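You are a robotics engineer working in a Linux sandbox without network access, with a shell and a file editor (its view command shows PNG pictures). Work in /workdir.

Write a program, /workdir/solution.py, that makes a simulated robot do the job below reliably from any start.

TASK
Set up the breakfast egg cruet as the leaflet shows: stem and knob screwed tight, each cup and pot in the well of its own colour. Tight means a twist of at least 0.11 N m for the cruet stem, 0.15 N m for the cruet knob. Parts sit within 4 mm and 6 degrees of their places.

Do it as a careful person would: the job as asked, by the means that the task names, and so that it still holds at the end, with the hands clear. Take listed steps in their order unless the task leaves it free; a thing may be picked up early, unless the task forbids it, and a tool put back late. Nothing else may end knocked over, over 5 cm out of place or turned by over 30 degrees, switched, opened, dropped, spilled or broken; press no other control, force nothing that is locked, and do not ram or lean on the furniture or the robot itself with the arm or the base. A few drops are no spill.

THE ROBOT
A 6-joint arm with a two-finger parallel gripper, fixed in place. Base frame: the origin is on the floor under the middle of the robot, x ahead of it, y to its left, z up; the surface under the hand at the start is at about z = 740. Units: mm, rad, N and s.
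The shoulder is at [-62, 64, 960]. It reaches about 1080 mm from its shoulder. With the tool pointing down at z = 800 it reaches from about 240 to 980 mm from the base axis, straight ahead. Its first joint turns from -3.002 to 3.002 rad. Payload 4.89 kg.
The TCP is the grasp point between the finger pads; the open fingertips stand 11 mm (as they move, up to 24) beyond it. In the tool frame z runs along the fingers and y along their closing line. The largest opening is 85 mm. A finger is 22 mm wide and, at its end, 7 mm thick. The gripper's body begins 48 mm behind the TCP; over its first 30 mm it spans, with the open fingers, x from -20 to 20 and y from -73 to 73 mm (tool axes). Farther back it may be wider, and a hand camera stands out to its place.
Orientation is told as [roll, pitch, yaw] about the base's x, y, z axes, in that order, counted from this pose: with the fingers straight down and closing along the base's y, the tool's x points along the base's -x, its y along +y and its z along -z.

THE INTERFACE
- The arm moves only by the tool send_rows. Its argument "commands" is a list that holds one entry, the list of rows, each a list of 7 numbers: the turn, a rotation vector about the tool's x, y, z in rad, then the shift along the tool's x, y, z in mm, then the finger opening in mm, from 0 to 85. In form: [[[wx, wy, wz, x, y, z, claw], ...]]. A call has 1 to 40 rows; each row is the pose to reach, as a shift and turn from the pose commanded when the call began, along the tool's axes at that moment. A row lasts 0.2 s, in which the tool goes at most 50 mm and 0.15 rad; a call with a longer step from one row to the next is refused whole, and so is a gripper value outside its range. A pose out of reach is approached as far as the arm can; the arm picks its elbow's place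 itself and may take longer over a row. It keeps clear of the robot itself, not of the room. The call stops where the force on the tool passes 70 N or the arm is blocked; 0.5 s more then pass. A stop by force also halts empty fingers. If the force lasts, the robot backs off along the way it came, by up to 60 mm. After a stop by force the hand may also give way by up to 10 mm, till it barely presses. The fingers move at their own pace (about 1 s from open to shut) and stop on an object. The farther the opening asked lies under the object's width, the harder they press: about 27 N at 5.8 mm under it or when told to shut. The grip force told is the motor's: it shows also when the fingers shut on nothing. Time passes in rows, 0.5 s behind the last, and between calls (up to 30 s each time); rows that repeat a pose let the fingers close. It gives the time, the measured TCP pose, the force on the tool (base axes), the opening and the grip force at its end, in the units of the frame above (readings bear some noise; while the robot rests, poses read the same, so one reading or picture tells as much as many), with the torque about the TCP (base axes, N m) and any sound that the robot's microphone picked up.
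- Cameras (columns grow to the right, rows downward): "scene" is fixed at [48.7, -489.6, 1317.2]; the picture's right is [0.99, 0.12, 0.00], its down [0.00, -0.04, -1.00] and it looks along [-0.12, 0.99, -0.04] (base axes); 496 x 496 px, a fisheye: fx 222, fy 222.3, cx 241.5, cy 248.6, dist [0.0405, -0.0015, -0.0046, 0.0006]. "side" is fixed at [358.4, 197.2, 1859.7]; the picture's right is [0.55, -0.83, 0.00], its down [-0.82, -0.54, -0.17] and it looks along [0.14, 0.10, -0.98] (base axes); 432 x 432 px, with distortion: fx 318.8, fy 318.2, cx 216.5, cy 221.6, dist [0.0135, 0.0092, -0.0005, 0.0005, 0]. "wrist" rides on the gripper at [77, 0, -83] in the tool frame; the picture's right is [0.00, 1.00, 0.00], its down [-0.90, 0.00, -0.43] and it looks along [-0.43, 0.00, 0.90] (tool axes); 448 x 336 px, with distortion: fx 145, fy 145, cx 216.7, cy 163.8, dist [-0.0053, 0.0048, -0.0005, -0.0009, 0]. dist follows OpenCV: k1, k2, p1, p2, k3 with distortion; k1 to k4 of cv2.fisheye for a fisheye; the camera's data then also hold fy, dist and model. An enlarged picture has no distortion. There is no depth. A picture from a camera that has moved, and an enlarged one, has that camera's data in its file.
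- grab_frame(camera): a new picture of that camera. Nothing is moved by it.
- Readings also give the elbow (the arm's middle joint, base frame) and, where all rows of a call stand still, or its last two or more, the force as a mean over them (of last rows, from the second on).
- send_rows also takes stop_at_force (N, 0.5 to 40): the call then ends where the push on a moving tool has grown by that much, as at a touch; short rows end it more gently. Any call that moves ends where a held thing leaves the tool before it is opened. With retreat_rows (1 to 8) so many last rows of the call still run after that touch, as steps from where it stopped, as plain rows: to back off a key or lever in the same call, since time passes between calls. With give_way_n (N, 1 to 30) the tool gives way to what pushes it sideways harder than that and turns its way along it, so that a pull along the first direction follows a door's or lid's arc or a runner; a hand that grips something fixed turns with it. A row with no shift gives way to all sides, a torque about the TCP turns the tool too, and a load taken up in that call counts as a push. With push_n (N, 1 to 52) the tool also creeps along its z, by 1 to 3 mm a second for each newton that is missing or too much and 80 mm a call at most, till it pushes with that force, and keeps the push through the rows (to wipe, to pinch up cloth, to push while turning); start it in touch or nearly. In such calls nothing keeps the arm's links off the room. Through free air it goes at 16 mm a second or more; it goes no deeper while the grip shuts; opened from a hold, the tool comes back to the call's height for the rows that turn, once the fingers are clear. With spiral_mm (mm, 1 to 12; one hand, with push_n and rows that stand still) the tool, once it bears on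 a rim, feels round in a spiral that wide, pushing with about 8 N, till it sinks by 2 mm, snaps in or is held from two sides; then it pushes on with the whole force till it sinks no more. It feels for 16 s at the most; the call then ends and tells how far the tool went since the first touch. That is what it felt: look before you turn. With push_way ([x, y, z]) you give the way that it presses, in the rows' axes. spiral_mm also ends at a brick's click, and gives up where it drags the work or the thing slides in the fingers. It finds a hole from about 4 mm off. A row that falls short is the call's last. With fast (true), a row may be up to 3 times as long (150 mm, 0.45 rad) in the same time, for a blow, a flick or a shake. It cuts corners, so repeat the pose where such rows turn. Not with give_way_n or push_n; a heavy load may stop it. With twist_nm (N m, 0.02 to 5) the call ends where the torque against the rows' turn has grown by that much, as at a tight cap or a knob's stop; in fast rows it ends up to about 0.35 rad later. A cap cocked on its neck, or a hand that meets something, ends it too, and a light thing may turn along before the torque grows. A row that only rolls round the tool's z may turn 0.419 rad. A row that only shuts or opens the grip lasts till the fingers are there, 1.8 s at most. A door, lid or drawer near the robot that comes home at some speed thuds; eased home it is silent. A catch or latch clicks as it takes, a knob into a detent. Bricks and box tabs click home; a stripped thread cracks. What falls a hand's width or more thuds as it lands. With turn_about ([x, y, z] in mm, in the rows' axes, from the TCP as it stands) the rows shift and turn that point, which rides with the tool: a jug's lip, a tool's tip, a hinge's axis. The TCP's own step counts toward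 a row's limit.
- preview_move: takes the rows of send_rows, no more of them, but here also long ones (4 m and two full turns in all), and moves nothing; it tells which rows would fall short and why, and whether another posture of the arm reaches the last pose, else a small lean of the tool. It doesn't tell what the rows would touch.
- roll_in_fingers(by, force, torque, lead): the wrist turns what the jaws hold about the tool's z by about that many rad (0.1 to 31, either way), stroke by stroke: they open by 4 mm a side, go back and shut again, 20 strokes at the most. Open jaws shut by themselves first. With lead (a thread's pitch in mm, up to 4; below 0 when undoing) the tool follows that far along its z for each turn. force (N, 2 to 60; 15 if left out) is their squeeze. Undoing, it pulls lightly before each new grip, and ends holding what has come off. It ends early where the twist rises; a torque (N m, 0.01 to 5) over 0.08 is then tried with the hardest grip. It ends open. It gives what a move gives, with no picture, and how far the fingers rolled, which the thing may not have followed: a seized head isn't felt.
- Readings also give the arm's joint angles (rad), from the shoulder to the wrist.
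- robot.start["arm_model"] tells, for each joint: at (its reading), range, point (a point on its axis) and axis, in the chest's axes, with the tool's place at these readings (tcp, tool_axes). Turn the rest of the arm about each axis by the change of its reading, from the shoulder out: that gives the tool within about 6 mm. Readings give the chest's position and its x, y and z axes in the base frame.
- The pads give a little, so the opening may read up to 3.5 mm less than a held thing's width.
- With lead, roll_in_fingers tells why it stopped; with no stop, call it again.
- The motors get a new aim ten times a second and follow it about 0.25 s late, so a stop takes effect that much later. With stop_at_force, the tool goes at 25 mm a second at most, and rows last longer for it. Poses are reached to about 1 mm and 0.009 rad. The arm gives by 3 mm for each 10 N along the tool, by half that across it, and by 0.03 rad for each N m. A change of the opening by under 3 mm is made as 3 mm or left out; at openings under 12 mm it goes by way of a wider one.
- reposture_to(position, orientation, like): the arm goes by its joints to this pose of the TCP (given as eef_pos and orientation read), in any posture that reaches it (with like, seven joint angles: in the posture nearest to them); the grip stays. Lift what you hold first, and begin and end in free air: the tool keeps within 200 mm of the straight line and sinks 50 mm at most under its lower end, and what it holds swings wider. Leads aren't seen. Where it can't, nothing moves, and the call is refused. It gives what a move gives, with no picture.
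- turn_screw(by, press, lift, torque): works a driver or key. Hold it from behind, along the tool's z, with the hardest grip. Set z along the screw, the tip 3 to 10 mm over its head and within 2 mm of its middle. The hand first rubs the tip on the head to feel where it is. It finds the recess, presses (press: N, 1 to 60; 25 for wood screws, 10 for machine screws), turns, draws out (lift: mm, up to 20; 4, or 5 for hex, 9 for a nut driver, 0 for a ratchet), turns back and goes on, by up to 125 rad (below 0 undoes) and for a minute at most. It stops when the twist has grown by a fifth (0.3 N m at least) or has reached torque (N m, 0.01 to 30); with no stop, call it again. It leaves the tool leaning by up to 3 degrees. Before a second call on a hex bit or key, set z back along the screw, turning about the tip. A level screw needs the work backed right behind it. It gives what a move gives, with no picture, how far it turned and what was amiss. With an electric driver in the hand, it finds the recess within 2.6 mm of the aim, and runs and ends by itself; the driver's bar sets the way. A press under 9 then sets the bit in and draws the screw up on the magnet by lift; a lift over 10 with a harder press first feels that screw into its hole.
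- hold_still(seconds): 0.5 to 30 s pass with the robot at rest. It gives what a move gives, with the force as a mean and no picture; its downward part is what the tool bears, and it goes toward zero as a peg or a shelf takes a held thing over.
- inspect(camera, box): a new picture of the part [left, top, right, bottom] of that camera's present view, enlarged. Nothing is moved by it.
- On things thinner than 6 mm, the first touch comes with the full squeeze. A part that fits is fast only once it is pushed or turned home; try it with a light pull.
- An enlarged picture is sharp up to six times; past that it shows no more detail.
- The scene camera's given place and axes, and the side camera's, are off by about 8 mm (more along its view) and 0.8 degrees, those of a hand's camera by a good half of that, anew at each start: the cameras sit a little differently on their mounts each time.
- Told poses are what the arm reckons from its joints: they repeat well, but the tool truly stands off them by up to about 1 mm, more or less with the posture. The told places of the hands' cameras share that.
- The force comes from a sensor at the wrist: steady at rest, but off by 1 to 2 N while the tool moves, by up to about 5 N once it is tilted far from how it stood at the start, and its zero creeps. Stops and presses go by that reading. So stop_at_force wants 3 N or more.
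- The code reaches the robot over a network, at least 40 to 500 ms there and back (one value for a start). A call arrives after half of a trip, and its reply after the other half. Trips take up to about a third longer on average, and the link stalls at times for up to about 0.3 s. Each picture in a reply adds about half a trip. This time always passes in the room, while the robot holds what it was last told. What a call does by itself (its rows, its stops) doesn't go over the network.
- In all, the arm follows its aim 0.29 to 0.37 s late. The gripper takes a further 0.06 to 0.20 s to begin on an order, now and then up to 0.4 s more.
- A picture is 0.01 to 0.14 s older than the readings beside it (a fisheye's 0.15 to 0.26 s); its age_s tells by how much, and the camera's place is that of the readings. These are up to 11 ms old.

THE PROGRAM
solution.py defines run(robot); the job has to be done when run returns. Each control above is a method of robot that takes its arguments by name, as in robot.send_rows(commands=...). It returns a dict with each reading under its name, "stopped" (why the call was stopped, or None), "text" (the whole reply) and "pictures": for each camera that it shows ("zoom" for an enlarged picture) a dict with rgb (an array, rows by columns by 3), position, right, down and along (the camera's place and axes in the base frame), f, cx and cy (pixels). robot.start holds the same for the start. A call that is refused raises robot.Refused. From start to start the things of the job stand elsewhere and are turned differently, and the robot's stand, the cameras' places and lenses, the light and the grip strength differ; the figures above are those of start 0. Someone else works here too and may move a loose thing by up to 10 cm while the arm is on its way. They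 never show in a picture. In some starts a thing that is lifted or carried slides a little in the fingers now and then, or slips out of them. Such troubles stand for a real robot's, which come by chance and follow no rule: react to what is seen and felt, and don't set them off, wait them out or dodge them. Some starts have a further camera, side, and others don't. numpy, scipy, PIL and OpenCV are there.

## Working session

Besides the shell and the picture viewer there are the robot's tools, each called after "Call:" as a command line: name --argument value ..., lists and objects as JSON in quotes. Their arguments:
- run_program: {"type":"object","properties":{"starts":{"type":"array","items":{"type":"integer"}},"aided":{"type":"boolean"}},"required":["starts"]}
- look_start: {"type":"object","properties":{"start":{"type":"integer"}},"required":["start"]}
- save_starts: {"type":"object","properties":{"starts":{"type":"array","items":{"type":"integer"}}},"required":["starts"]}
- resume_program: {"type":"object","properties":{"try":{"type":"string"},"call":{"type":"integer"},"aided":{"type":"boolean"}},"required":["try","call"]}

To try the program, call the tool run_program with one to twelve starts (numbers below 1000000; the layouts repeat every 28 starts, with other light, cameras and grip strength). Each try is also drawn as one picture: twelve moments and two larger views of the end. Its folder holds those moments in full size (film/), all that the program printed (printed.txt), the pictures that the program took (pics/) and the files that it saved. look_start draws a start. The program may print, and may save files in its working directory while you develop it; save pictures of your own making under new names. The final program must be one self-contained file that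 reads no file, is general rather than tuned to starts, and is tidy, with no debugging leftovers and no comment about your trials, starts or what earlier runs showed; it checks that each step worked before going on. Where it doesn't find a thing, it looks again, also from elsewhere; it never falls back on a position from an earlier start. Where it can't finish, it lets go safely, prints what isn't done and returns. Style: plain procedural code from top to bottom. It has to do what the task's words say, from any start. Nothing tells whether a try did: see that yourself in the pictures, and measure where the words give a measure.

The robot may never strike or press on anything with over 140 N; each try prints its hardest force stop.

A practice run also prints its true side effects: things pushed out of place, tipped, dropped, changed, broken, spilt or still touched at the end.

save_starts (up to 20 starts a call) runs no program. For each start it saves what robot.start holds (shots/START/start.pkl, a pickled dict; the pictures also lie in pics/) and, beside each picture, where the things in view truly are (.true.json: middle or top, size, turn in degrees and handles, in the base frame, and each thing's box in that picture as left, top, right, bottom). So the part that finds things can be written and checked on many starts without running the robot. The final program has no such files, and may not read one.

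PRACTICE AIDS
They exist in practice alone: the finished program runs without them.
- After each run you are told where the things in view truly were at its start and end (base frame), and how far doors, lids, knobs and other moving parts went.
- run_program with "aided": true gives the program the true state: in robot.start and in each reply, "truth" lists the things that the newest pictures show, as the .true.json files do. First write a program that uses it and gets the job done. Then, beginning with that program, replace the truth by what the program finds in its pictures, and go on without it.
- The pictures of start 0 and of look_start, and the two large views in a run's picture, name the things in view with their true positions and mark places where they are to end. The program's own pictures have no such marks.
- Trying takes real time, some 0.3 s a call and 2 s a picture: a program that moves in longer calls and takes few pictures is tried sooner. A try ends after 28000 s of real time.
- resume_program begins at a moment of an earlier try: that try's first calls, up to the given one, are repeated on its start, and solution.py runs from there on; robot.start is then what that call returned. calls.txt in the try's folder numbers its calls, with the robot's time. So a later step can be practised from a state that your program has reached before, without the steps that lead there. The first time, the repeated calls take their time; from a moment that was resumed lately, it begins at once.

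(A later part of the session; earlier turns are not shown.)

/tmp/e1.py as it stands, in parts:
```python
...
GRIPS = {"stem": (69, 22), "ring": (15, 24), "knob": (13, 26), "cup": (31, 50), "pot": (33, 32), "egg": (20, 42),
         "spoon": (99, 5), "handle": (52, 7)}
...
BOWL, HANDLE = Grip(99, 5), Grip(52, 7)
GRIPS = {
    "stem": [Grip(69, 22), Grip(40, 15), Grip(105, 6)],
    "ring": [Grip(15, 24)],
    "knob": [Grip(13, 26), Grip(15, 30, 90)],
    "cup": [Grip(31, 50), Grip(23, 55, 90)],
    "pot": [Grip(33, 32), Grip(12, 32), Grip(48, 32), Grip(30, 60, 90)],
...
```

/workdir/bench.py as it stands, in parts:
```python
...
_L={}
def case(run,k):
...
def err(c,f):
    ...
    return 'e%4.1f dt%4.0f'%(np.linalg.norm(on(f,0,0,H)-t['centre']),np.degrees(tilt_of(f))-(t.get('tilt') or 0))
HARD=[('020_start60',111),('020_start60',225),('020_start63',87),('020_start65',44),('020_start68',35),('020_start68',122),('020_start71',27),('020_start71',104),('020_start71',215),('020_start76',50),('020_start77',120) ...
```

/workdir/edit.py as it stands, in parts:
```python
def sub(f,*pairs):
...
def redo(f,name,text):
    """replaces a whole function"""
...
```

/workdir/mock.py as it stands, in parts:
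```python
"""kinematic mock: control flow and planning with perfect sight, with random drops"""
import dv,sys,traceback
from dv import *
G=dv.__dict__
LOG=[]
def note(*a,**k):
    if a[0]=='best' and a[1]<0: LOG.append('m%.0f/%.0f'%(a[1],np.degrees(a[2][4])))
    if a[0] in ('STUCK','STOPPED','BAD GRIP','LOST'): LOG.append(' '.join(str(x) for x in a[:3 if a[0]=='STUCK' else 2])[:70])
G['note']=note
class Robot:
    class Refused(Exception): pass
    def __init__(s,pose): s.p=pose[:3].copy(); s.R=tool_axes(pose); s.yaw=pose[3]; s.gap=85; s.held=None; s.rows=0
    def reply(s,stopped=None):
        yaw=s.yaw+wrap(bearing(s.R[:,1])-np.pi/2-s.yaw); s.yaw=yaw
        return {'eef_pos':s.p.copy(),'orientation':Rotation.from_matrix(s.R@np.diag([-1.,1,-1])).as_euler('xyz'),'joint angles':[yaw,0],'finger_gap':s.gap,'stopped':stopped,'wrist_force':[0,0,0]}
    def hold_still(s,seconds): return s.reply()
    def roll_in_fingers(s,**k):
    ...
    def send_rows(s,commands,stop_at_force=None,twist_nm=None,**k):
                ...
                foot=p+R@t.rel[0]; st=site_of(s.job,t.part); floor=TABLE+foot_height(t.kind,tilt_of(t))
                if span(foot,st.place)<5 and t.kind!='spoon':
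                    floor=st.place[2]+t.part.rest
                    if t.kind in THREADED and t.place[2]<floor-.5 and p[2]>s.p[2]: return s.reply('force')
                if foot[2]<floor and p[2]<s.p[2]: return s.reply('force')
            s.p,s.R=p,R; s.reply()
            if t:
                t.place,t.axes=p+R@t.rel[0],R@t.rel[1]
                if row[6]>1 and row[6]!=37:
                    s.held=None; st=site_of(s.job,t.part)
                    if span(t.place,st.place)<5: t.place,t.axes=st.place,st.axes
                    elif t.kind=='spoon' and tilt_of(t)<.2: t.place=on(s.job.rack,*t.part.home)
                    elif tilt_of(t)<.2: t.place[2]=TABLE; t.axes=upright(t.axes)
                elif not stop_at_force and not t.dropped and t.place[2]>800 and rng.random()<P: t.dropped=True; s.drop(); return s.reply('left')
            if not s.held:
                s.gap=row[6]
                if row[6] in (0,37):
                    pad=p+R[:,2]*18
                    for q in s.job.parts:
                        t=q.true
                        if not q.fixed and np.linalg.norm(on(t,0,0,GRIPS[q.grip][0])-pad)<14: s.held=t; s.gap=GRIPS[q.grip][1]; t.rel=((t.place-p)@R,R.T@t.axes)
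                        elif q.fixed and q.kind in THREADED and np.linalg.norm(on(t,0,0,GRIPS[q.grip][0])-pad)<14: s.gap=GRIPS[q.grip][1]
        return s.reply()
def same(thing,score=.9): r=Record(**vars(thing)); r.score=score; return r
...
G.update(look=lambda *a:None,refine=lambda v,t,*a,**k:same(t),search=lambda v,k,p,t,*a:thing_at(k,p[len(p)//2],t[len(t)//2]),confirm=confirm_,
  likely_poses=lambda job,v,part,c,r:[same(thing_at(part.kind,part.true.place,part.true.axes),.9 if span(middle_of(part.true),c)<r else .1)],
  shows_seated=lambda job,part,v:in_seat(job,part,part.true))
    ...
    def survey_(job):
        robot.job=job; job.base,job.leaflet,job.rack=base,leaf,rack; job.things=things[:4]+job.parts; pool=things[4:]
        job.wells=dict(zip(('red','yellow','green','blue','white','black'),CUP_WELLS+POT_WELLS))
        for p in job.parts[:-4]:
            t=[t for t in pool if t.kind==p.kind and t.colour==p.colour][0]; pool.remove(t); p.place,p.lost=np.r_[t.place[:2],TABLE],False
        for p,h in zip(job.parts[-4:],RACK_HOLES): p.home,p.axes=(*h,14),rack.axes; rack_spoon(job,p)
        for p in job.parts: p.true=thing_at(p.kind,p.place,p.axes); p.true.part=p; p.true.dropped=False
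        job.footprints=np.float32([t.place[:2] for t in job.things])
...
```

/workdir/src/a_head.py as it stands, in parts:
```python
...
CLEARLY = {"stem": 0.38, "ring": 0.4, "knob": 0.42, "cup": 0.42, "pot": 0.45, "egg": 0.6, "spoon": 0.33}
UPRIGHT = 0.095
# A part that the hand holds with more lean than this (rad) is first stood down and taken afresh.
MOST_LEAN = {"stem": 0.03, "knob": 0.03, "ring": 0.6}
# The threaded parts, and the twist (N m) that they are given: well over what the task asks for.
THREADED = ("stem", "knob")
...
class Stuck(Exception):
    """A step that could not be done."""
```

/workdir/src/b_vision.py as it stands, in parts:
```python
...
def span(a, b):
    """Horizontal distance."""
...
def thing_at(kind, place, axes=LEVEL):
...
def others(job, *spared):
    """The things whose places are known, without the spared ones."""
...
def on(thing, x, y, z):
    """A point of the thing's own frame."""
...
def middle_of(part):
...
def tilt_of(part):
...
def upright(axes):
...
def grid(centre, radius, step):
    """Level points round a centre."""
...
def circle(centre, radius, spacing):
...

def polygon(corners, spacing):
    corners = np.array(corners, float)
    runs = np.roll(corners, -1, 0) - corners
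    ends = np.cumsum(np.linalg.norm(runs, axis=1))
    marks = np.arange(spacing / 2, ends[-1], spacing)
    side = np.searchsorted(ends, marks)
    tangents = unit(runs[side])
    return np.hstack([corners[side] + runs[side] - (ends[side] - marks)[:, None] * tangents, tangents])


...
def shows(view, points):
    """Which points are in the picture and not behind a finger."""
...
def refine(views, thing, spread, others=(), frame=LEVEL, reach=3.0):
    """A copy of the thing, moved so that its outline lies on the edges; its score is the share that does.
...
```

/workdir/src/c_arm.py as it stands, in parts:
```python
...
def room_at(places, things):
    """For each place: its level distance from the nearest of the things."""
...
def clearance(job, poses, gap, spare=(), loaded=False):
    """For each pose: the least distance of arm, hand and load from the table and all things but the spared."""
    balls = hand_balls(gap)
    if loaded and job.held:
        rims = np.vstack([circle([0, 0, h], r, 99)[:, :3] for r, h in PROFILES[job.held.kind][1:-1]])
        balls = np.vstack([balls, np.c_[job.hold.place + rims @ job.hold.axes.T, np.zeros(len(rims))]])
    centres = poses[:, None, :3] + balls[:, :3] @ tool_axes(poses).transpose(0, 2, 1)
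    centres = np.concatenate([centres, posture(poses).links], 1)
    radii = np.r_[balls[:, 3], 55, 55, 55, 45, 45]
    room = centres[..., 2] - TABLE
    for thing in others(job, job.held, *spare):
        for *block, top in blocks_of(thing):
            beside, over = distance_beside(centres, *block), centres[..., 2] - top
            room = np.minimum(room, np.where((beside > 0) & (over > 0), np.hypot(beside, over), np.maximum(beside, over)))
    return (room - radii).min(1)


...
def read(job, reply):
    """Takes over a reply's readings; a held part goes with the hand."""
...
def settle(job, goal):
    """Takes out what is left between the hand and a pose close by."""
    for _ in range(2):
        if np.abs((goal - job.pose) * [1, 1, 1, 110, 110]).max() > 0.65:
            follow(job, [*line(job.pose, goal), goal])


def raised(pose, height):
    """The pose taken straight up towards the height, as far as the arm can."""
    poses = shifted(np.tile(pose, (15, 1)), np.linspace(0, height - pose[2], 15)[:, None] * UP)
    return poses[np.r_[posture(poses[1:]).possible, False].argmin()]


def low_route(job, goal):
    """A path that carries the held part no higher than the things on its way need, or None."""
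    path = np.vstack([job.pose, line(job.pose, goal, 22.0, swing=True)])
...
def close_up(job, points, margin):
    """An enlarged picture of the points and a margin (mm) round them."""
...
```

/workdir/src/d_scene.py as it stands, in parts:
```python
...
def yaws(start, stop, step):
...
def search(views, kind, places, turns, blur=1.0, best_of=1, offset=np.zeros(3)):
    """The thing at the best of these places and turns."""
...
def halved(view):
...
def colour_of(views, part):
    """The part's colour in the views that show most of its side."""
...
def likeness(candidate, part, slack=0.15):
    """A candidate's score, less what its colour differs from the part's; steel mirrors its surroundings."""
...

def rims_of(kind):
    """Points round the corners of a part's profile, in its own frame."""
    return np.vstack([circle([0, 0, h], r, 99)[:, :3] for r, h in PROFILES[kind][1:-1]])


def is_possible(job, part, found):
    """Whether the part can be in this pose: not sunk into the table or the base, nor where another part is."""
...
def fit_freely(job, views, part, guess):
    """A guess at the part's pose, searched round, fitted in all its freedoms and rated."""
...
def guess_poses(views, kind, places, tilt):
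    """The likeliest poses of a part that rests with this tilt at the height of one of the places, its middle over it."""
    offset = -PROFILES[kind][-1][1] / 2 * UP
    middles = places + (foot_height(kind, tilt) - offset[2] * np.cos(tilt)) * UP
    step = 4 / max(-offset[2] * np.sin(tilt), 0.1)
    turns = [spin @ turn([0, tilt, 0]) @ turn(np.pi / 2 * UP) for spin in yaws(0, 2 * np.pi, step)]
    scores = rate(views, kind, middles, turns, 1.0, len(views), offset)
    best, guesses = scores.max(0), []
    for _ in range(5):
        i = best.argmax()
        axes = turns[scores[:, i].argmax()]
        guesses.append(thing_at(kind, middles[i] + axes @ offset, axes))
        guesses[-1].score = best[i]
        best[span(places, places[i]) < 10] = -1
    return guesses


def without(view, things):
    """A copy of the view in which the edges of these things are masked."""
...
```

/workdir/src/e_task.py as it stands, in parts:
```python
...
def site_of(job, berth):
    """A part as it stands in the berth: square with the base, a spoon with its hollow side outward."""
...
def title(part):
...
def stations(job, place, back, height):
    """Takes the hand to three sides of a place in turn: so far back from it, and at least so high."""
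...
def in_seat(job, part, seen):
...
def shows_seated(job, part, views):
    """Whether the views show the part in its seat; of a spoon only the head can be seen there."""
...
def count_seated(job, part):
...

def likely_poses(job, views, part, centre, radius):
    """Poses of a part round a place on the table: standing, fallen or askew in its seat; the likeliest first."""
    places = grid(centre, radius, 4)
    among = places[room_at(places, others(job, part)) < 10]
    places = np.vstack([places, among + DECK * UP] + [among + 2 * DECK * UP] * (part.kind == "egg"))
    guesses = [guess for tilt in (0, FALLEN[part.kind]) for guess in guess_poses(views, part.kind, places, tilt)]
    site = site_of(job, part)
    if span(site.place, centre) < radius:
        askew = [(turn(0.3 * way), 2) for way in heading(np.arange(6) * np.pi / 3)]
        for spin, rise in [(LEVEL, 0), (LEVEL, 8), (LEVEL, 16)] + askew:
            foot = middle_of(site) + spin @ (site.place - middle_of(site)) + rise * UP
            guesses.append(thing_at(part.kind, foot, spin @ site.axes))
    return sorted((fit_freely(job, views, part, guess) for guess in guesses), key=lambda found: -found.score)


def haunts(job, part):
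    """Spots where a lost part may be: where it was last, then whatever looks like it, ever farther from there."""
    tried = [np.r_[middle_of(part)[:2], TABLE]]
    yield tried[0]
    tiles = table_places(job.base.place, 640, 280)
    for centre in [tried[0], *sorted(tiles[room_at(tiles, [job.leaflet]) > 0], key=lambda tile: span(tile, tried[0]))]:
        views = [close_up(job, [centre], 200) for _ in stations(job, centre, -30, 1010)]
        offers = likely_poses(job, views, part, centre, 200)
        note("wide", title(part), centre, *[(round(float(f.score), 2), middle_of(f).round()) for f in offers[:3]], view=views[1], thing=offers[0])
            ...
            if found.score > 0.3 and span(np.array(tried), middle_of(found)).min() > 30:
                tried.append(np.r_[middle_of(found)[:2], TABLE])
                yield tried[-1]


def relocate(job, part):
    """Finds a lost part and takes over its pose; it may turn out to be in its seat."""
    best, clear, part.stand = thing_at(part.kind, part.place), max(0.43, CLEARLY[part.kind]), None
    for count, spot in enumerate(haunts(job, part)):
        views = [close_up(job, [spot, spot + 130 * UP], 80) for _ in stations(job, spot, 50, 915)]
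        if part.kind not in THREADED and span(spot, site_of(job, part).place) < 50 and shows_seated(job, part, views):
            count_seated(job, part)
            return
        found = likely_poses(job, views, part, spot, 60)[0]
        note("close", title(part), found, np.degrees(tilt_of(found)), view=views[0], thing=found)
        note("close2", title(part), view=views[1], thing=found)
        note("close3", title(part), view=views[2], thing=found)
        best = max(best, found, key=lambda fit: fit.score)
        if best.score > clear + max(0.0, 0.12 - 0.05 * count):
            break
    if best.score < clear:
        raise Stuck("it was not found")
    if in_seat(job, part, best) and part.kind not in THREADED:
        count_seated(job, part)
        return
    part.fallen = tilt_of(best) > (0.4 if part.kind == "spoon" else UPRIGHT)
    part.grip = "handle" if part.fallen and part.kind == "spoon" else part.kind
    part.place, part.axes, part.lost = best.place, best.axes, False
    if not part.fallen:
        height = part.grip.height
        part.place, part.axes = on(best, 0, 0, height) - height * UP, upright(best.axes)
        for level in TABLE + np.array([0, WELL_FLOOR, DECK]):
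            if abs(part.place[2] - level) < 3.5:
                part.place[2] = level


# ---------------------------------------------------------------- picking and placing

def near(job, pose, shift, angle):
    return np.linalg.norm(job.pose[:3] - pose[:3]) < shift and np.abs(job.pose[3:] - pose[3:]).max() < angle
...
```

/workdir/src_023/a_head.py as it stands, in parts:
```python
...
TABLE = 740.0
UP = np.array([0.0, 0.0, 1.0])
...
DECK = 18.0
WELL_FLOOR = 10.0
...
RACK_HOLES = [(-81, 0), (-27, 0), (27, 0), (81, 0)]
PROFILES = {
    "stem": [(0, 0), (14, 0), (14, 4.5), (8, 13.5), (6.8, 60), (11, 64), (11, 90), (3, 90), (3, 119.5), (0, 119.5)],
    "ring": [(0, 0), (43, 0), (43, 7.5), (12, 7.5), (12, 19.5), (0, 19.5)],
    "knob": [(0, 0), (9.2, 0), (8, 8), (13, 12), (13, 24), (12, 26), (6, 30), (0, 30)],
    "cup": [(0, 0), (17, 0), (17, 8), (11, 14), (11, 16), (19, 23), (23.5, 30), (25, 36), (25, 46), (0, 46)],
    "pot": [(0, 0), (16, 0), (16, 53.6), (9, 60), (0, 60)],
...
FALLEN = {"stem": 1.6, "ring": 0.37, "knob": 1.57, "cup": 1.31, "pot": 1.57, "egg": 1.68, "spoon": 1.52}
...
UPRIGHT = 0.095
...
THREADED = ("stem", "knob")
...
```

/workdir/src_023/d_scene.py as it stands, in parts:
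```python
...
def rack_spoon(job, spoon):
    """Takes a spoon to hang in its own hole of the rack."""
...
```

```bash
cd /workdir && cat > /tmp/e4.py <<'EOF'
from edit import *
redo('e','likely_poses','''
def likely_poses(job, views, part, centre, radius, postures):
    """The likeliest poses of a part round a place. A posture is a tilt, with the heights of what it may rest on."""
    known, places, guesses = others(job, part), grid(centre, radius, 4), []
    rough, among = [halved(without(view, known)) for view in views], places[room_at(places, known) < 12]
    for tilt, heights in postures:
        guesses += guess_poses(rough, part.kind, np.vstack([places] + [among + height * UP for height in heights]), tilt)
    for guess in guesses:
        guess.tint = colour_of(views, guess)
    guesses.sort(key=lambda guess: -likeness(guess, part, 0.27) * is_possible(job, part, guess))
    site = site_of(job, part)
    guesses[12:] = [thing_at(part.kind, site.place + rise * UP, site.axes) for rise in (0, 12) if span(site.place, centre) < radius]
    return sorted((fit_freely(job, views, part, guess) for guess in guesses), key=lambda found: -found.score)


def find_hanging(job, views, spoon, foot):
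    """The spoon as it would hang in a hole, turned and rated by how its head shows."""
    head = search(views, "head", foot[None], yaws(0, 2 * np.pi, 0.13), 1.3, len(views))
    head = refine(views, head, [1.5, 1.5, 1, 0.02, 0.02, 0.1], others(job, spoon))
    note("hanging", head, view=views[1], thing=head)
    head.kind, head.score = "spoon", head.score + 0.15
    return head


def look_closely(job, part, spot, views):
    """The best pose of a lost part in close views of a spot: it may stand, lie, lean or hang in a hole."""
    postures = [(tilt, (10, 18, 27, 36, 46, 56, 84)) for tilt in (0, FALLEN[part.kind])]
    step = 0.14 if part.kind in ("spoon", "stem") else 0.28
    postures += [(tilt, (10, 18, 36)) for tilt in np.arange(step, 2.2 if step < 0.2 else np.pi, step)]
    found = likely_poses(job, views, part, spot, 60, postures)
    if part.kind == "spoon":
        feet = on(job.rack, *part.home), site_of(job, part).place
        found += [find_hanging(job, views, part, foot) for foot in feet if span(foot, spot) < 60]
    return max(found, key=lambda fit: fit.score)
''')
sub('e',("offers = likely_poses(job, views, part, centre, 200)","offers = likely_poses(job, views, part, centre, 200, [(0, [DECK]), (FALLEN[part.kind], [DECK, 2 * DECK])])"))
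redo('e','relocate','''
def relocate(job, part):
    """Finds a lost part and takes over its pose; it may turn out to be in its seat."""
    best, part.stand = thing_at(part.kind, part.place), None
    may_stay = part.kind not in THREADED and not (part.kind == "spoon" and part.slipped)
    for count, spot in enumerate(haunts(job, part)):
        views = [close_up(job, [spot, spot + 130 * UP], 80) for _ in stations(job, spot, 50, 915)]
        if may_stay and span(spot, site_of(job, part).place) < 50 and shows_seated(job, part, views):
            count_seated(job, part)
            return
        found = look_closely(job, part, spot, views)
        note("close", title(part), found, np.degrees(tilt_of(found)), view=views[0], thing=found)
        note("close2", title(part), view=views[1], thing=found)
        note("close3", title(part), view=views[2], thing=found)
        best = max(best, found, key=lambda fit: fit.score)
        if best.score > FOUND + max(0.0, 0.12 - 0.04 * count):
            break
    if best.score < FOUND:
        part.tries += 5
        raise Stuck("it was not found")
    if in_seat(job, part, best) and part.kind in ("cup", "pot", "egg"):
        count_seated(job, part)
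        return
    part.place, part.axes, part.lost = best.place, best.axes, False
    part.fallen = tilt_of(best) > (0.4 if part.kind == "spoon" else UPRIGHT)
    if not part.fallen:
        height = GRIPS[part.kind][0].height
        part.place, part.axes = on(best, 0, 0, height) - height * UP, upright(best.axes)
        for level in TABLE + np.array([0, WELL_FLOOR, DECK]) if part.kind != "spoon" else []:
            if abs(part.place[2] - level) < 3.5:
                part.place[2] = level
        if part.kind == "spoon" and span(part.place, on(job.rack, *part.home)) < 5:
            part.stand = job.rack
''')
sub('a',("UPRIGHT = 0.095\n","UPRIGHT = 0.095\n# The least score at which a lost part counts as found.\nFOUND = 0.48\n"))
sub('c',('''        rims = np.vstack([circle([0, 0, h], r, 99)[:, :3] for r, h in PROFILES[job.held.kind][1:-1]])
        balls = np.vstack([balls, np.c_[job.hold.place + rims @ job.hold.axes.T, np.zeros(len(rims))]])
''','''        rims = job.hold.place + rims_of(job.held.kind) @ job.hold.axes.T
        balls = np.vstack([balls, np.c_[rims, np.zeros(len(rims))]])
'''))
redo('d','rims_of','')
sub('b',('''def polygon(''','''def rims_of(kind):
    """Points round the corners of a part's profile, in its own frame."""
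    return np.vstack([circle([0, 0, h], r, 99)[:, :3] for r, h in PROFILES[kind][1:-1]])


def polygon('''))
EOF
PYTHONPATH=/workdir python3 /tmp/e4.py; cat > t32.py <<'EOF'
from bench import *
rng=np.random.default_rng(0); seen=set(); todo=[]
for c in cases:
    t=c['t']; d=span(np.array(t['centre']),c['spot']) if t else 999
    if c['run'][:3] not in ('020','023'): continue
    if c['kind'] in ('stem','knob'): todo.append((c,'?')); continue
    if d<62:
        key=(c['run'],c['kind'],tuple(np.round(np.array(t['centre'])/3)))
        if key not in seen and (c['run'],c['k']) not in HARD[:5]+HARD[6:]: todo.append((c,'+'))
        seen.add(key)
    elif rng.random()<.3: todo.append((c,'-%d'%d))
for c,sign in todo[int(sys.argv[1])::2]:
    c,job,part,vs=case(c['run'],c['k']); t0=time.time()
    part.support,part.seat=job.base,(0,0,-500); dv.site_of=lambda job,p:thing_at(p.kind,[0,0,0])
    part.home=(*min(RACK_HOLES,key=lambda h:span(on(job.rack,*h,14),c['spot'])),14)
    f=look_closely(job,part,c['spot'],vs)
    print(sign,c['run'][9:],c['k'],part.kind,'old %.2f new %.2f'%(c['old'][2],f.score),err(c,f) if c['t'] else 'moved %.0f tilt %.0f'%(np.linalg.norm(f.place-c['old'][0]),np.degrees(tilt_of(f))),flush=True)
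EOF
export OMP_NUM_THREADS=1 OPENBLAS_NUM_THREADS=1; (python3 t32.py 0 > v/o0.txt 2>&1 & python3 t32.py 1 > v/o1.txt 2>&1 &) ; sleep 570; wc -l v/o?.txt
```

```text
  46 v/o0.txt
  46 v/o1.txt
   3 v/o2.txt
  95 total
```

```bash
cd /workdir && python3 - <<'EOF'
s=open('mock.py').read()
s=s.replace("if row[6]>1 and row[6]!=37:","if row[6]>1 and row[6]>s.gap:")
s=s.replace("if row[6] in (0,37):","if row[6] in (0,37,41,47,50) and (row[6]==0 or s.job.opening<max(q.grip.width for q in s.job.parts if q.kind=='egg')):")
s=s.replace("GRIPS[q.grip][0]","q.grip.height").replace("GRIPS[q.grip][1]","q.grip.width")
s=s.replace("if not q.fixed and np","if not q.fixed and row[6]<q.grip.width and np")
s=s.replace("likely_poses=lambda job,v,part,c,r:[same(thing_at(part.kind,part.true.place,part.true.axes),.9 if span(middle_of(part.true),c)<r else .1)],",
"likely_poses=lambda job,v,part,c,r,p:[same(thing_at(part.kind,part.true.place,part.true.axes),.9 if span(middle_of(part.true),c)<r else .1)],find_hanging=lambda *a:thing_at('spoon',[0,0,0]),")
s=s.replace("p.home,p.axes=(*h,14),rack.axes; rack_spoon(job,p)","p.home,p.axes,p.stand,p.lost=(*h,14),rack.axes,rack,False; p.place=on(rack,*p.home)")
s=s.replace("('STUCK','STOPPED','BAD GRIP','LOST'): LOG.append(' '.join(str(x) for x in a[:3 if a[0]=='STUCK' else 2])[:70])","('STUCK','STOPPED','BAD GRIP','LOST','making room') and 'slipped out' not in str(a): LOG.append(' '.join(str(x) for x in a[:3 if a[0]=='STUCK' else 2])[:70])\n    if a[0]=='closed' and a[2] not in (GRIPS[a[1].split()[-1]][0],HANDLE): LOG.append(str(tuple(a[2])))\n    if a[0]=='draw out' and abs(a[1]).max()>1: LOG.append('out%.0f'%np.linalg.norm(a[1]))")
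s=s.replace("G['note']=note","G['note']=note\nG['print']=lambda t:LOG.append(t) if not t.startswith('Trouble') else None\n_low=low_route\ndef low_(job,goal):\n    r=_low(job,goal)\n    if r is None: LOG.append('nolow '+job.held.kind)\n    return r\nG['low_route']=low_")
s=s.replace("import dv,sys,traceback\nfrom dv import *","import dv,sys,traceback\nfrom dv import *")
open('mock.py','w').write(s)
EOF
sleep 200; cat v/o0.txt v/o1.txt | sort | awk '{printf "%s; ", $0} END {print ""}' | sed 's/  */ /g'; pgrep -f t32.py
```

```text
+ 110 10 ring old 0.87 new 0.88 e 1.7 dt 1; + 60 7 ring old 0.81 new 0.82 e 1.1 dt 0; + 63 180 egg old 0.94 new 0.94 e 1.4 dt 2; + 63 185 egg old 0.96 new 0.96 e 1.2 dt 1; + 63 199 spoon old 0.68 new 0.72 e 1.2 dt -1; + 63 7 ring old 0.87 new 0.87 e 1.6 dt 0; + 65 15 ring old 0.83 new 0.83 e 1.2 dt 1; + 65 74 egg old 0.90 new 0.91 e 1.0 dt -2; + 65 79 egg old 0.95 new 0.95 e 1.2 dt 1; + 68 110 spoon old 0.78 new 0.83 e 1.2 dt -2; + 68 115 spoon old 0.76 new 0.82 e 1.5 dt -0; + 68 122 spoon old 0.45 new 0.87 e 1.0 dt 1; + 68 24 cup old 0.74 new 0.82 e 1.7 dt 0; + 69 122 egg old 0.80 new 0.80 e 1.4 dt 4; + 69 152 egg old 0.61 new 0.69 e 2.6 dt 6; + 72 21 cup old 0.87 new 0.88 e 1.5 dt 1; + 72 53 egg old 0.94 new 0.97 e 1.5 dt 2; + 72 85 spoon old 0.74 new 0.74 e 1.0 dt -1; + 76 104 egg old 0.94 new 0.96 e 1.0 dt -1; + 76 109 egg old 0.97 new 0.97 e 1.0 dt 1; + 76 133 spoon old 0.83 new 0.84 e 0.9 dt -0; + 76 55 cup old 0.66 new 0.76 e 1.1 dt 0; + 76 6 ring old 0.89 new 0.90 e 1.6 dt 1; + 76 99 egg old 0.91 new 0.89 e 0.6 dt 2; + 79 108 egg old 0.96 new 0.96 e 1.2 dt 0; + 79 43 cup old 0.89 new 0.90 e 1.1 dt 0; + 79 82 egg old 0.91 new 0.82 e 1.2 dt -10; + 79 90 egg old 0.87 new 0.88 e 0.8 dt -3; + 80 125 cup old 0.77 new 0.78 e 1.5 dt 0; + 80 152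 cup old 0.71 new 0.77 e 1.2 dt 0; + 80 191 spoon old 0.80 new 0.82 e 1.1 dt -0; + 96 62 egg old 0.97 new 0.97 e 1.4 dt 1; + 96 71 egg old 0.97 new 0.97 e 1.0 dt 2; -100 77 191 spoon old 0.41 new 0.32 e107.6 dt 34; -107 77 175 spoon old 0.41 new 0.33 e108.3 dt -0; -110 80 121 cup old -0.00 new -0.00 e118.8 dt 6; -119 84 70 spoon old 0.28 new 0.00 e147.7 dt -6; -132 71 219 spoon old 0.50 new 0.23 e159.5 dt 77; -144 79 156 spoon old 0.58 new 0.46 e157.1 dt 30; -157 63 91 egg old 0.30 new 0.33 e200.4 dt 122; -167 80 31 cup old 0.35 new 0.36 e153.2 dt 61; -171 65 49 cup old 0.33 new 0.14 e135.2 dt 97; -185 80 140 cup old 0.39 new 0.36 e180.0 dt 57; -216 77 159 spoon old 0.39 new 0.37 e226.0 dt -2; -244 69 209 egg old 0.47 new 0.45 e251.0 dt 104; -287 69 170 egg old 0.26 new 0.25 e300.4 dt 8; -287 69 219 egg old 0.24 new 0.20 e309.8 dt 37; -293 63 111 egg old 0.37 new 0.32 e290.6 dt 124; -308 69 224 egg old 0.28 new 0.28 e308.4 dt 47; -310 69 160 egg old 0.54 new 0.35 e301.9 dt 46; -312 69 148 egg old 0.55 new 0.49 e314.7 dt 97; -325 63 103 egg old 0.58 new 0.37 e298.2 dt -25; -444 69 234 egg old 0.26 new 0.19 e390.8 dt 0; -473 69 180 egg old 0.35 new 0.42 e469.8 dt 63; -524 71 112 cup old 0.39 new 0.35 e507.7 dt -32; -524 71 146 cup old 0.36 new 0.27 e511.3 dt -37; -576 63 115 egg old 0.33 new 0.37 e613.6 dt 53; -88 71 62 cup old 0.32 new 0.32 e38.6 dt -70; -89 80 82 cup old -0.06 new 0.31 e37.7 dt 41; -999 60 73 pot old 0.42 new 0.42 moved 23 tilt 9; -999 60 79 pot old 0.40 new 0.35 moved 37 tilt 151; -999 60 88 pot old 0.17 new 0.37 moved 79 tilt 180; -999 63 53 pot old 0.62 new 0.34 moved 42 tilt 140; -999 63 63 pot old 0.77 new 0.78 moved 0 tilt 1; -999 99 42 pot old 0.32 new 0.25 moved 41 tilt 137; ? 102 11 knob old 0.53 new 0.66 moved 21 tilt 16; ? 102 15 knob old 0.85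 new 0.88 moved 0 tilt 0; ? 108 13 knob old 0.45 new 0.26 moved 28 tilt 144; ? 108 17 knob old 0.86 new 0.64 moved 36 tilt 74; ? 108 22 knob old 0.90 new 0.91 moved 0 tilt 1; ? 108 26 knob old 0.62 new 0.63 moved 26 tilt 78; ? 68 3 stem old 0.71 new 0.72 moved 0 tilt 0; ? 69 12 knob old 0.44 new 0.52 moved 11 tilt 68; ? 69 16 knob old 0.80 new 0.60 moved 31 tilt 70; ? 69 21 knob old 0.86 new 0.76 moved 37 tilt 85; ? 69 26 knob old 0.36 new 0.21 moved 12 tilt 110; ? 69 30 knob old 0.91 new 0.94 moved 0 tilt 88; ? 69 35 knob old 0.86 new 0.88 moved 0 tilt 1; ? 77 12 knob old 0.54 new 0.84 moved 10 tilt 50; ? 77 16 knob old 0.55 new 0.86 moved 15 tilt 50; ? 77 20 knob old 0.59 new 0.86 moved 14 tilt 50; ? 77 24 knob old 0.52 new 0.85 moved 15 tilt 50; ? 77 28 knob old 0.50 new 0.62 moved 28 tilt 127; ? 77 33 knob old 0.56 new 0.47 moved 37 tilt 93; ? 79 12 knob old 0.00 new 0.23 moved 41 tilt 162; ? 79 16 knob old 0.85 new 0.88 moved 0 tilt 86; ? 79 20 knob old 0.83 new 0.86 moved 0 tilt 88; ? 79 24 knob old 0.83 new 0.60 moved 26 tilt 75; ? 79 29 knob old 0.88 new 0.89 moved 0 tilt 0; ? 94 21 knob old 0.16 new 0.15 moved 29 tilt 119; ? 94 27 knob old 0.53 new 0.49 moved 37 tilt 114; ? 99 3 stem old 0.72 new 0.72 moved 0 tilt 0; 
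```

```bash
cd /workdir && cat > /tmp/e5.py <<'EOF'
from edit import *
sub('d',('''    best, guesses = scores.max(0), []
    for _ in range(5):
        i = best.argmax()
        axes = turns[scores[:, i].argmax()]
        guesses.append(thing_at(kind, middles[i] + axes @ offset, axes))
        guesses[-1].score = best[i]
        best[span(places, places[i]) < 10] = -1
    return guesses
''','''    ways, guesses = np.array(turns)[:, :, 2], []
    for _ in range(8):
        k, i = np.unravel_index(scores.argmax(), scores.shape)
        guesses.append(thing_at(kind, middles[i] + turns[k] @ offset, turns[k]))
        guesses[-1].score = scores[k, i]
        scores[np.ix_(ways @ ways[k] > 0.6, span(places, places[i]) < 10)] = -1
    return guesses


def distinct(guesses, count):
    """The first guesses that differ clearly from each other in place or direction."""
    kept = []
    for guess in guesses:
        if not any(np.linalg.norm(middle_of(guess) - middle_of(other)) < 7 and guess.axes[:, 2] @ other.axes[:, 2] > 0.9
                   for other in kept):
            kept.append(guess)
    return kept[:count]
'''))
sub('e',('''    guesses[12:] = [thing_at(part.kind, site.place + rise * UP, site.axes) for rise in (0, 12) if span(site.place, centre) < radius]
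    return sorted((fit_freely(job, views, part, guess) for guess in guesses), key=lambda found: -found.score)''',
'''    seated = [thing_at(part.kind, site.place + rise * UP, site.axes) for rise in (0, 12) if span(site.place, centre) < radius]
    return sorted((fit_freely(job, views, part, guess) for guess in distinct(guesses, 14) + seated), key=lambda found: -found.score)'''))
EOF
PYTHONPATH=/workdir python3 /tmp/e5.py; cat > t33.py <<'EOF'
from bench import *
todo=[('023_start108',17),('020_start69',16),('020_start69',21),('020_start79',24),('020_start63',53),('023_start108',26),('023_start102',11),('020_start69',12)]+HARD
for run,k in todo[int(sys.argv[1])::2]:
    c,job,part,vs=case(run,k); t0=time.time()
    dv.site_of=lambda job,p:thing_at(p.kind,[0,0,0])
    part.home=(*min(RACK_HOLES,key=lambda h:span(on(job.rack,*h,14),c['spot'])),14)
    f=look_closely(job,part,c['spot'],vs)
    print(c['run'][9:],c['k'],part.kind,'old %.2f new %.2f'%(c['old'][2],f.score),err(c,f) if c['t'] else 'moved %.0f tilt %.0f off %.0f'%(np.linalg.norm(f.place-c['old'][0]),np.degrees(tilt_of(f)),span(middle_of(thing_at(f.kind,*c['old'][:2])),c['spot'])),flush=True)
EOF
export OMP_NUM_THREADS=1 OPENBLAS_NUM_THREADS=1; (timeout 570 python3 t33.py 0 > v/o0.txt 2>&1 & timeout 570 python3 t33.py 1 > v/o1.txt 2>&1; wait); cat v/o0.txt v/o1.txt | sort | awk '{printf "%s; ", $0} END {print ""}' | sed 's/  */ /g'
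```

```text
102 11 knob old 0.53 new 0.66 moved 21 tilt 16 off 65; 108 17 knob old 0.86 new 0.87 moved 0 tilt 89 off 1; 108 26 knob old 0.62 new 0.59 moved 28 tilt 86 off 65; 60 111 cup old 0.27 new 0.42 e 3.1 dt 148; 60 225 spoon old 0.55 new 0.81 e 0.8 dt 1; 63 53 pot old 0.62 new 0.34 moved 42 tilt 140 off 88; 63 87 egg old 0.67 new 0.91 e 0.8 dt 3; 65 44 cup old 0.56 new 0.64 e 1.6 dt 1; 68 122 spoon old 0.45 new 0.87 e 1.0 dt 1; 68 35 cup old 0.72 new 0.73 e 1.4 dt -0; 69 12 knob old 0.44 new 0.84 moved 22 tilt 85 off 48; 69 16 knob old 0.80 new 0.60 moved 31 tilt 70 off 3; 69 21 knob old 0.86 new 0.87 moved 0 tilt 90 off 5; 71 104 cup old 0.29 new 0.62 e 1.4 dt -1; 71 215 spoon old 0.42 new 0.24 e50.0 dt -4; 71 27 cup old 0.40 new 0.32 e21.7 dt 57; 76 50 cup old 0.53 new 0.63 e 1.0 dt 3; 77 120 spoon old 0.63 new 0.65 e 0.7 dt 4; 79 144 spoon old 0.56 new 0.82 e 1.1 dt 1; 79 152 spoon old 0.45 new 0.83 e 0.4 dt 0; 79 24 knob old 0.83 new 0.87 moved 1 tilt 87 off 7; 80 147 cup old 0.66 new 0.69 e 0.6 dt 1; 80 24 cup old 0.34 new 0.71 e 1.9 dt 2; 84 74 spoon old 0.58 new 0.76 e 1.8 dt 0; 
```

```bash
cd /workdir && cat > t34.py <<'EOF'
from bench import *
c,job,part,vs=case('020_start69',16)
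dv.site_of=lambda job,p:thing_at(p.kind,[0,0,0])
old=thing_at('knob',*c['old'][:2]); print(middle_of(old),old.axes[:,2])
_f=fit_freely
def ff(job,v,p,g):
    r=_f(job,v,p,g); print(middle_of(g)-middle_of(old),g.axes[:,2],'%.2f'%g.score,'->',middle_of(r)-middle_of(old),r.axes[:,2],'%.2f'%r.score); return r
dv.fit_freely=ff
f=look_closely(job,part,c['spot'],vs)
ff(job,vs,part,old)
EOF
export OMP_NUM_THREADS=1 OPENBLAS_NUM_THREADS=1; python3 t34.py
```

```text
[398.06 -78.64 752.57] [0.74 0.67 0.03]
[-1.52  1.67  4.39] [-0.21 -0.18  0.96] 0.53 -> [0.18 2.34 6.1 ] [-0.31 -0.39  0.87] 0.48
[-1.52  1.67  3.57] [ 0.02 -0.33 -0.94] 0.53 -> [-0.21 -0.71 -3.62] [-0.04 -0.16 -0.99] 0.00
[-1.52 -2.33  4.29] [0.1  0.74 0.67] 0.51 -> [-0.53 -0.58  2.1 ] [0.06 0.64 0.77] 0.50
[-1.52  1.67  4.29] [-0.52 -0.53  0.67] 0.50 -> [1.57 1.96 1.49] [-0.5  -0.26  0.83] 0.53
[2.48 1.67 2.24] [-0.89  0.16  0.44] 0.50 -> [ 5.38  1.34 -1.76] [-0.89  0.32  0.34] 0.60
[2.48 1.67 3.36] [ 0.55 -0.19 -0.81] 0.44 -> [ 2.7   2.06 -0.81] [ 0.39 -0.13 -0.91] 0.00
[-1.52  1.67  4.29] [ 0.63 -0.39  0.67] 0.43 -> [-3.13  2.43  3.41] [ 0.47 -0.48  0.74] 0.48
[-5.52  1.67  0.75] [ 0.81 -0.56  0.17] 0.41 -> [-3.74  2.25  4.37] [ 0.83 -0.35  0.43] 0.42
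[-5.52  1.67  3.36] [-0.54  0.22 -0.81] 0.40 -> [-2.37  0.71  0.62] [-0.34 -0.02 -0.94] 0.41
[-1.52  5.67  2.24] [ 0.03 -0.9   0.44] 0.40 -> [ 2.52  4.36 -1.21] [-0.06 -0.75  0.66] 0.00
[-1.52 -2.33  0.43] [-0.74  0.68  0.  ] 0.37 -> [ 3.33 -0.32  1.73] [-0.78  0.57  0.26] 0.53
[-1.52 -2.33  3.66] [ 0.3  -0.73 -0.62] 0.35 -> [ 3.76 -0.14 -2.47] [ 0.26 -0.52 -0.81] 0.00
[2.48 5.67 0.75] [-0.6  -0.78  0.17] 0.35 -> [ 5.15  4.42 -0.26] [-0.77 -0.62  0.15] 0.00
[-1.52 -2.33  0.75] [-0.31  0.93  0.17] 0.34 -> [ 0.91 -1.3   3.46] [-0.39  0.84  0.37] 0.44
[0. 0. 0.] [0.74 0.67 0.03] 0.00 -> [ 0.   -0.    0.07] [0.74 0.67 0.02] 0.80
```

```bash
cd /workdir && cat > /tmp/e6.py <<'EOF'
from edit import *
sub('e',("grid(centre, radius, 4), []","grid(centre, radius, min(4, radius / 6)), []"),
('''    found = likely_poses(job, views, part, spot, 60, postures)
''','''    found = likely_poses(job, views, part, spot, 60, postures)
    found += likely_poses(job, views, part, spot_of(found[0]), 10, postures)
'''),
('''def haunts(job, part):''','''def spot_of(part):
    return np.r_[middle_of(part)[:2], TABLE]


def haunts(job, part):'''),
("    tried = [np.r_[middle_of(part)[:2], TABLE]]","    tried = [spot_of(part)]"),
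("tried.append(np.r_[middle_of(found)[:2], TABLE])","tried.append(spot_of(found))"),
('''        views = [close_up(job, [spot, spot + 130 * UP], 80) for _ in stations(job, spot, 50, 915)]
        if may_stay and span(spot, site_of(job, part).place) < 50 and shows_seated(job, part, views):
            count_seated(job, part)
            return
        found = look_closely(job, part, spot, views)
        note("close", title(part), found, np.degrees(tilt_of(found)), view=views[0], thing=found)
        note("close2", title(part), view=views[1], thing=found)
        note("close3", title(part), view=views[2], thing=found)
''','''        for _ in range(2):
            views = [close_up(job, [spot, spot + 130 * UP], 80) for _ in stations(job, spot, 50, 915)]
            if may_stay and span(spot, site_of(job, part).place) < 50 and shows_seated(job, part, views):
                count_seated(job, part)
                return
            found = look_closely(job, part, spot, views)
            note("close", title(part), found, np.degrees(tilt_of(found)), view=views[0], thing=found)
            note("close2", title(part), view=views[1], thing=found)
            note("close3", title(part), view=views[2], thing=found)
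            if found.score < 0.4 or found.score > 0.75 or span(spot_of(found), spot) < 40:
                break
            spot = spot_of(found)
'''))
EOF
PYTHONPATH=/workdir python3 /tmp/e6.py; export OMP_NUM_THREADS=1 OPENBLAS_NUM_THREADS=1; (timeout 570 python3 t33.py 0 > v/o0.txt 2>&1 & timeout 570 python3 t33.py 1 > v/o1.txt 2>&1; wait); cat v/o0.txt v/o1.txt | sort | awk '{printf "%s; ", $0} END {print ""}' | sed 's/  */ /g'
```

```text
102 11 knob old 0.53 new 0.88 moved 26 tilt 0 off 65; 108 17 knob old 0.86 new 0.87 moved 0 tilt 89 off 1; 108 26 knob old 0.62 new 0.87 moved 4 tilt 0 off 65; 60 111 cup old 0.27 new 0.42 e 3.1 dt 148; 60 225 spoon old 0.55 new 0.81 e 0.8 dt 1; 63 53 pot old 0.62 new 0.46 moved 46 tilt 86 off 88; 63 87 egg old 0.67 new 0.91 e 0.8 dt 3; 65 44 cup old 0.56 new 0.64 e 1.6 dt 1; 68 122 spoon old 0.45 new 0.87 e 1.0 dt 1; 68 35 cup old 0.72 new 0.73 e 1.4 dt -0; 69 12 knob old 0.44 new 0.84 moved 22 tilt 85 off 48; 69 16 knob old 0.80 new 0.71 moved 6 tilt 71 off 3; 69 21 knob old 0.86 new 0.87 moved 0 tilt 90 off 5; 71 104 cup old 0.29 new 0.62 e 1.4 dt -1; 71 215 spoon old 0.42 new 0.24 e50.0 dt -4; 71 27 cup old 0.40 new 0.33 e26.7 dt 79; 76 50 cup old 0.53 new 0.65 e 1.1 dt 1; 77 120 spoon old 0.63 new 0.65 e 0.7 dt 4; 79 144 spoon old 0.56 new 0.82 e 1.1 dt 1; 79 152 spoon old 0.45 new 0.83 e 0.4 dt 0; 79 24 knob old 0.83 new 0.87 moved 1 tilt 87 off 7; 80 147 cup old 0.66 new 0.72 e 1.0 dt 0; 80 24 cup old 0.34 new 0.71 e 1.9 dt 2; 84 74 spoon old 0.58 new 0.76 e 1.8 dt 0; 
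```

```bash
cd /workdir && export OMP_NUM_THREADS=1 OPENBLAS_NUM_THREADS=1; (timeout 560 python3 mock.py 0 0 1 2 3 4 > v/o0.txt 2>&1 & timeout 560 python3 mock.py 0.03 5 6 7 8 > v/o1.txt 2>&1; wait); cat v/o0.txt v/o1.txt | cut -c1-1200
```

```text
0 The cruet is set up. tries [1, 1, 1, 1, 1, 1, 1, 1, 1, 1, 1, 1, 1, 1, 1, 1, 1] rows 2148 53s
1 The cruet is set up. tries [1, 1, 1, 1, 1, 1, 1, 1, 1, 1, 1, 1, 1, 1, 1, 1, 1] rows 2137 53s
2 nolow ring The cruet is set up. tries [1, 1, 1, 1, 1, 1, 1, 1, 1, 1, 1, 1, 1, 1, 1, 1, 1] rows 2123 46s
3 nolow ring The cruet is set up. tries [1, 1, 1, 1, 1, 1, 1, 1, 1, 1, 1, 1, 1, 1, 1, 1, 1] rows 2091 52s
4 nolow pot The cruet is set up. tries [1, 1, 1, 1, 1, 1, 1, 1, 1, 1, 1, 1, 1, 1, 1, 1, 1] rows 2142 51s
5 [drop stem t0 r674 z758 room 67] [drop ring t0 r782 z740 room 4] [drop knob t90 r825 z753 room 18] m-12/50 m-12/50 [drop cup t75 r645 z756 room 47] m-2/-51 m-2/-51 [drop cup t0 r602 z758 room 12] [drop cup t75 r710 z756 room 13] [drop pot t0 r603 z740 room 161] [drop egg t96 r656 z764 room 29] [drop egg t96 r891 z764 room 121] m-1/-48 m-1/-48 [drop spoon t87 r557 z743 room 53] m-2/-51 m-2/-51 [drop spoon t87 r501 z743 room 15] m-2/-51 m-2/-51 [drop spoon t87 r630 z743 room 6] Not done: egg. tries [3, 3, 5, 1, 4, 3, 4, 1, 3, 16, 1, 1, 4, 4, 4, 5, 1] rows 7829 257s
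6 [drop stem t0 r798 z740 room 22] [drop ring t0 r749 z740 room 10] [drop knob t0 r691 z758 room 61] nolow cup [drop pot t0 r790 z740 room 38] [drop egg t96 r564 z764 room 21] m-1/-48 m-1/-48 [drop egg t96 r827 z764 room 29] m-1/-48 m-1/-48 [drop spoon t87 r676 z743 room 30] m-2/-51 m-2/-51 [drop spoon t87 r744 z743 room 9] The cruet is set up. tries [3, 3, 3, 1, 1, 1, 1, 3, 1, 1, 4, 1, 5, 1, 4, 1, 5] rows 4833 121s
7 [drop stem t0 r692 z740 room 7] [drop knob t90 r953 z753 room 143] (15, 30, 90) m-7/-50 m-7/-50 [drop cup t0 r628 z740 room 61] [drop cup t75 r404 z756 room 126] m-2/-51 m-2/-51 [drop pot t0 r499 z740 room 17] [drop pot t90 r530 z756 room 25] [drop egg t96 r650 z764 room 3] [drop egg t0 r736 z740 room 38] [drop spoon t87 r637 z743 room 72] m-2/-51 m-2/-51 The cruet is set up. tries [3, 1, 4, 3, 1, 1, 4, 3, 5, 1, 1, 5, 3, 1, 1, 4, 1] rows 5116 124s
```

```bash
cd /workdir && export OMP_NUM_THREADS=1 OPENBLAS_NUM_THREADS=1; sed "s/^def note(\*a,\*\*k):/def note(*a,**k):\n    if a[0] in ('closed','best','lowered') and robot.job.parts[9].tries in (3,4,5,6): sys.stdout.write(str(a[:4])[:150]+'\\\\n')/" mock.py > /tmp/mock2.py; PYTHONPATH=/workdir timeout 400 python3 /tmp/mock2.py 0.03 5 2>&1 | head -30 | cut -c1-200
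```

```text
Traceback (most recent call last):
  File "/tmp/mock2.py", line 2, in <module>
    import dv,sys,traceback
  File "/workdir/dv.py", line 4, in <module>
    exec(compile(src,'solution_src','exec'))
    ~~~~^^^^^^^^^^^^^^^^^^^^^^^^^^^^^^^^^^^^
  File "solution_src", line 10, in <module>
    for t in things:
    ^^^^^^
ModuleNotFoundError: No module named 'cv2'
```

```bash
cd /workdir && export OMP_NUM_THREADS=1 OPENBLAS_NUM_THREADS=1; cp /tmp/mock2.py mock2.py; timeout 400 python3 mock2.py 0.03 5 2>&1 | head -24 | cut -c1-200
```

```text
('best', np.float64(14.45678507427672), array([ 475.3 , -490.02,  779.61,   -1.71,    0.  ]))
('best', np.float64(14.45678507427672), array([ 475.3 , -490.02,  779.61,   -1.71,    0.  ]))
('closed', 'egg', Grip(height=20, width=42, skew=0), 42)
('best', np.float64(8.98975228937789), array([515.37,  -9.59, 779.61,  -0.27,   0.  ]))
('best', np.float64(8.98975228937789), array([515.37,  -9.59, 779.61,  -0.27,   0.  ]))
('lowered', 'egg', np.float64(0.869565217391596), array([ 0.  , -0.  ,  0.87, -0.  ,  0.  ]))
('best', np.float64(14.57262498391267), array([515.37,  -9.59, 780.48,  -0.27,   0.  ]))
('best', np.float64(14.57262498391267), array([515.37,  -9.59, 780.48,  -0.27,   0.  ]))
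('closed', 'egg', Grip(height=20, width=42, skew=0), 42)
('best', np.float64(8.989752289377888), array([515.37,  -9.59, 779.61,  -0.27,   0.  ]))
('best', np.float64(8.989752289377888), array([515.37,  -9.59, 779.61,  -0.27,   0.  ]))
('lowered', 'egg', np.float64(0.8695652173912549), array([ 0.  , -0.  ,  0.87, -0.  ,  0.  ]))
('best', np.float64(14.572624983912672), array([515.37,  -9.59, 780.48,  -0.27,   0.  ]))
('best', np.float64(14.572624983912672), array([515.37,  -9.59, 780.48,  -0.27,   0.  ]))
('closed', 'egg', Grip(height=20, width=42, skew=0), 42)
('best', np.float64(8.989752289377888), array([515.37,  -9.59, 779.61,  -0.27,   0.  ]))
('best', np.float64(8.989752289377888), array([515.37,  -9.59, 779.61,  -0.27,   0.  ]))
('lowered', 'egg', np.float64(0.8695652173912549), array([ 0.  , -0.  ,  0.87, -0.  , -0.  ]))
('best', np.float64(14.572624983912672), array([515.37,  -9.59, 780.48,  -0.27,   0.  ]))
('best', np.float64(14.572624983912672), array([515.37,  -9.59, 780.48,  -0.27,   0.  ]))
('closed', 'egg', Grip(height=20, width=42, skew=0), 42)
('best', np.float64(8.989752289377886), array([515.37,  -9.59, 779.61,  -0.27,   0.  ]))
('best', np.float64(8.989752289377886), array([515.37,  -9.59, 779.61,  -0.27,   0.  ]))
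('lowered', 'egg', np.float64(0.8695652173912549), array([ 0.  , -0.  ,  0.87, -0.  ,  0.  ]))
```

```bash
cd /workdir && export OMP_NUM_THREADS=1 OPENBLAS_NUM_THREADS=1; sed "s/^def note(\*a,\*\*k):/def note(*a,**k):\n    if a[0] in ('closed','making room','close') and robot.job.parts[9].tries in (1,2,3,4,5): sys.stdout.write(str(a[:2])[:50]+str([(p.tries,p.fallen,p.slipped,p.lost,p.done,p.place.round(),round(tilt_of(p),2)) for p in robot.job.parts[9:11]])+'\\\\n')\n    if robot.job.parts[9].tries>5: sys.exit()/" mock.py > mock2.py; timeout 400 python3 mock2.py 0.03 5 2>&1 | head -24 | sed 's/np.float64//g; s/array//g' | cut -c1-220
```

```text
('closed', 'egg')[(1, False, False, False, False, ([ 491., -519.,  740.]), (0.0)), (0, False, False, False, False, ([ 407., -454.,  740.]), (0.0))]
('close', 'egg')[(3, False, True, True, False, ([ 538., -480.,  807.]), (0.0)), (0, False, False, False, False, ([ 407., -454.,  740.]), (0.0))]
('closed', 'egg')[(3, np.True_, True, False, False, ([ 473., -510.,  764.]), (1.68)), (0, False, False, False, False, ([ 407., -454.,  740.]), (0.0))]
('close', 'egg')[(4, np.True_, False, np.True_, False, ([535., -15., 765.]), (1.68)), (0, False, False, False, False, ([ 407., -454.,  740.]), (0.0))]
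('closed', 'egg')[(4, np.True_, False, False, False, ([535., -15., 765.]), (1.68)), (0, False, False, False, False, ([ 407., -454.,  740.]), (0.0))]
('close', 'egg')[(5, np.True_, False, np.True_, False, ([535., -15., 765.]), (1.68)), (0, False, False, False, False, ([ 407., -454.,  740.]), (0.0))]
('closed', 'egg')[(5, np.True_, False, False, False, ([535., -15., 765.]), (1.68)), (0, False, False, False, False, ([ 407., -454.,  740.]), (0.0))]
```

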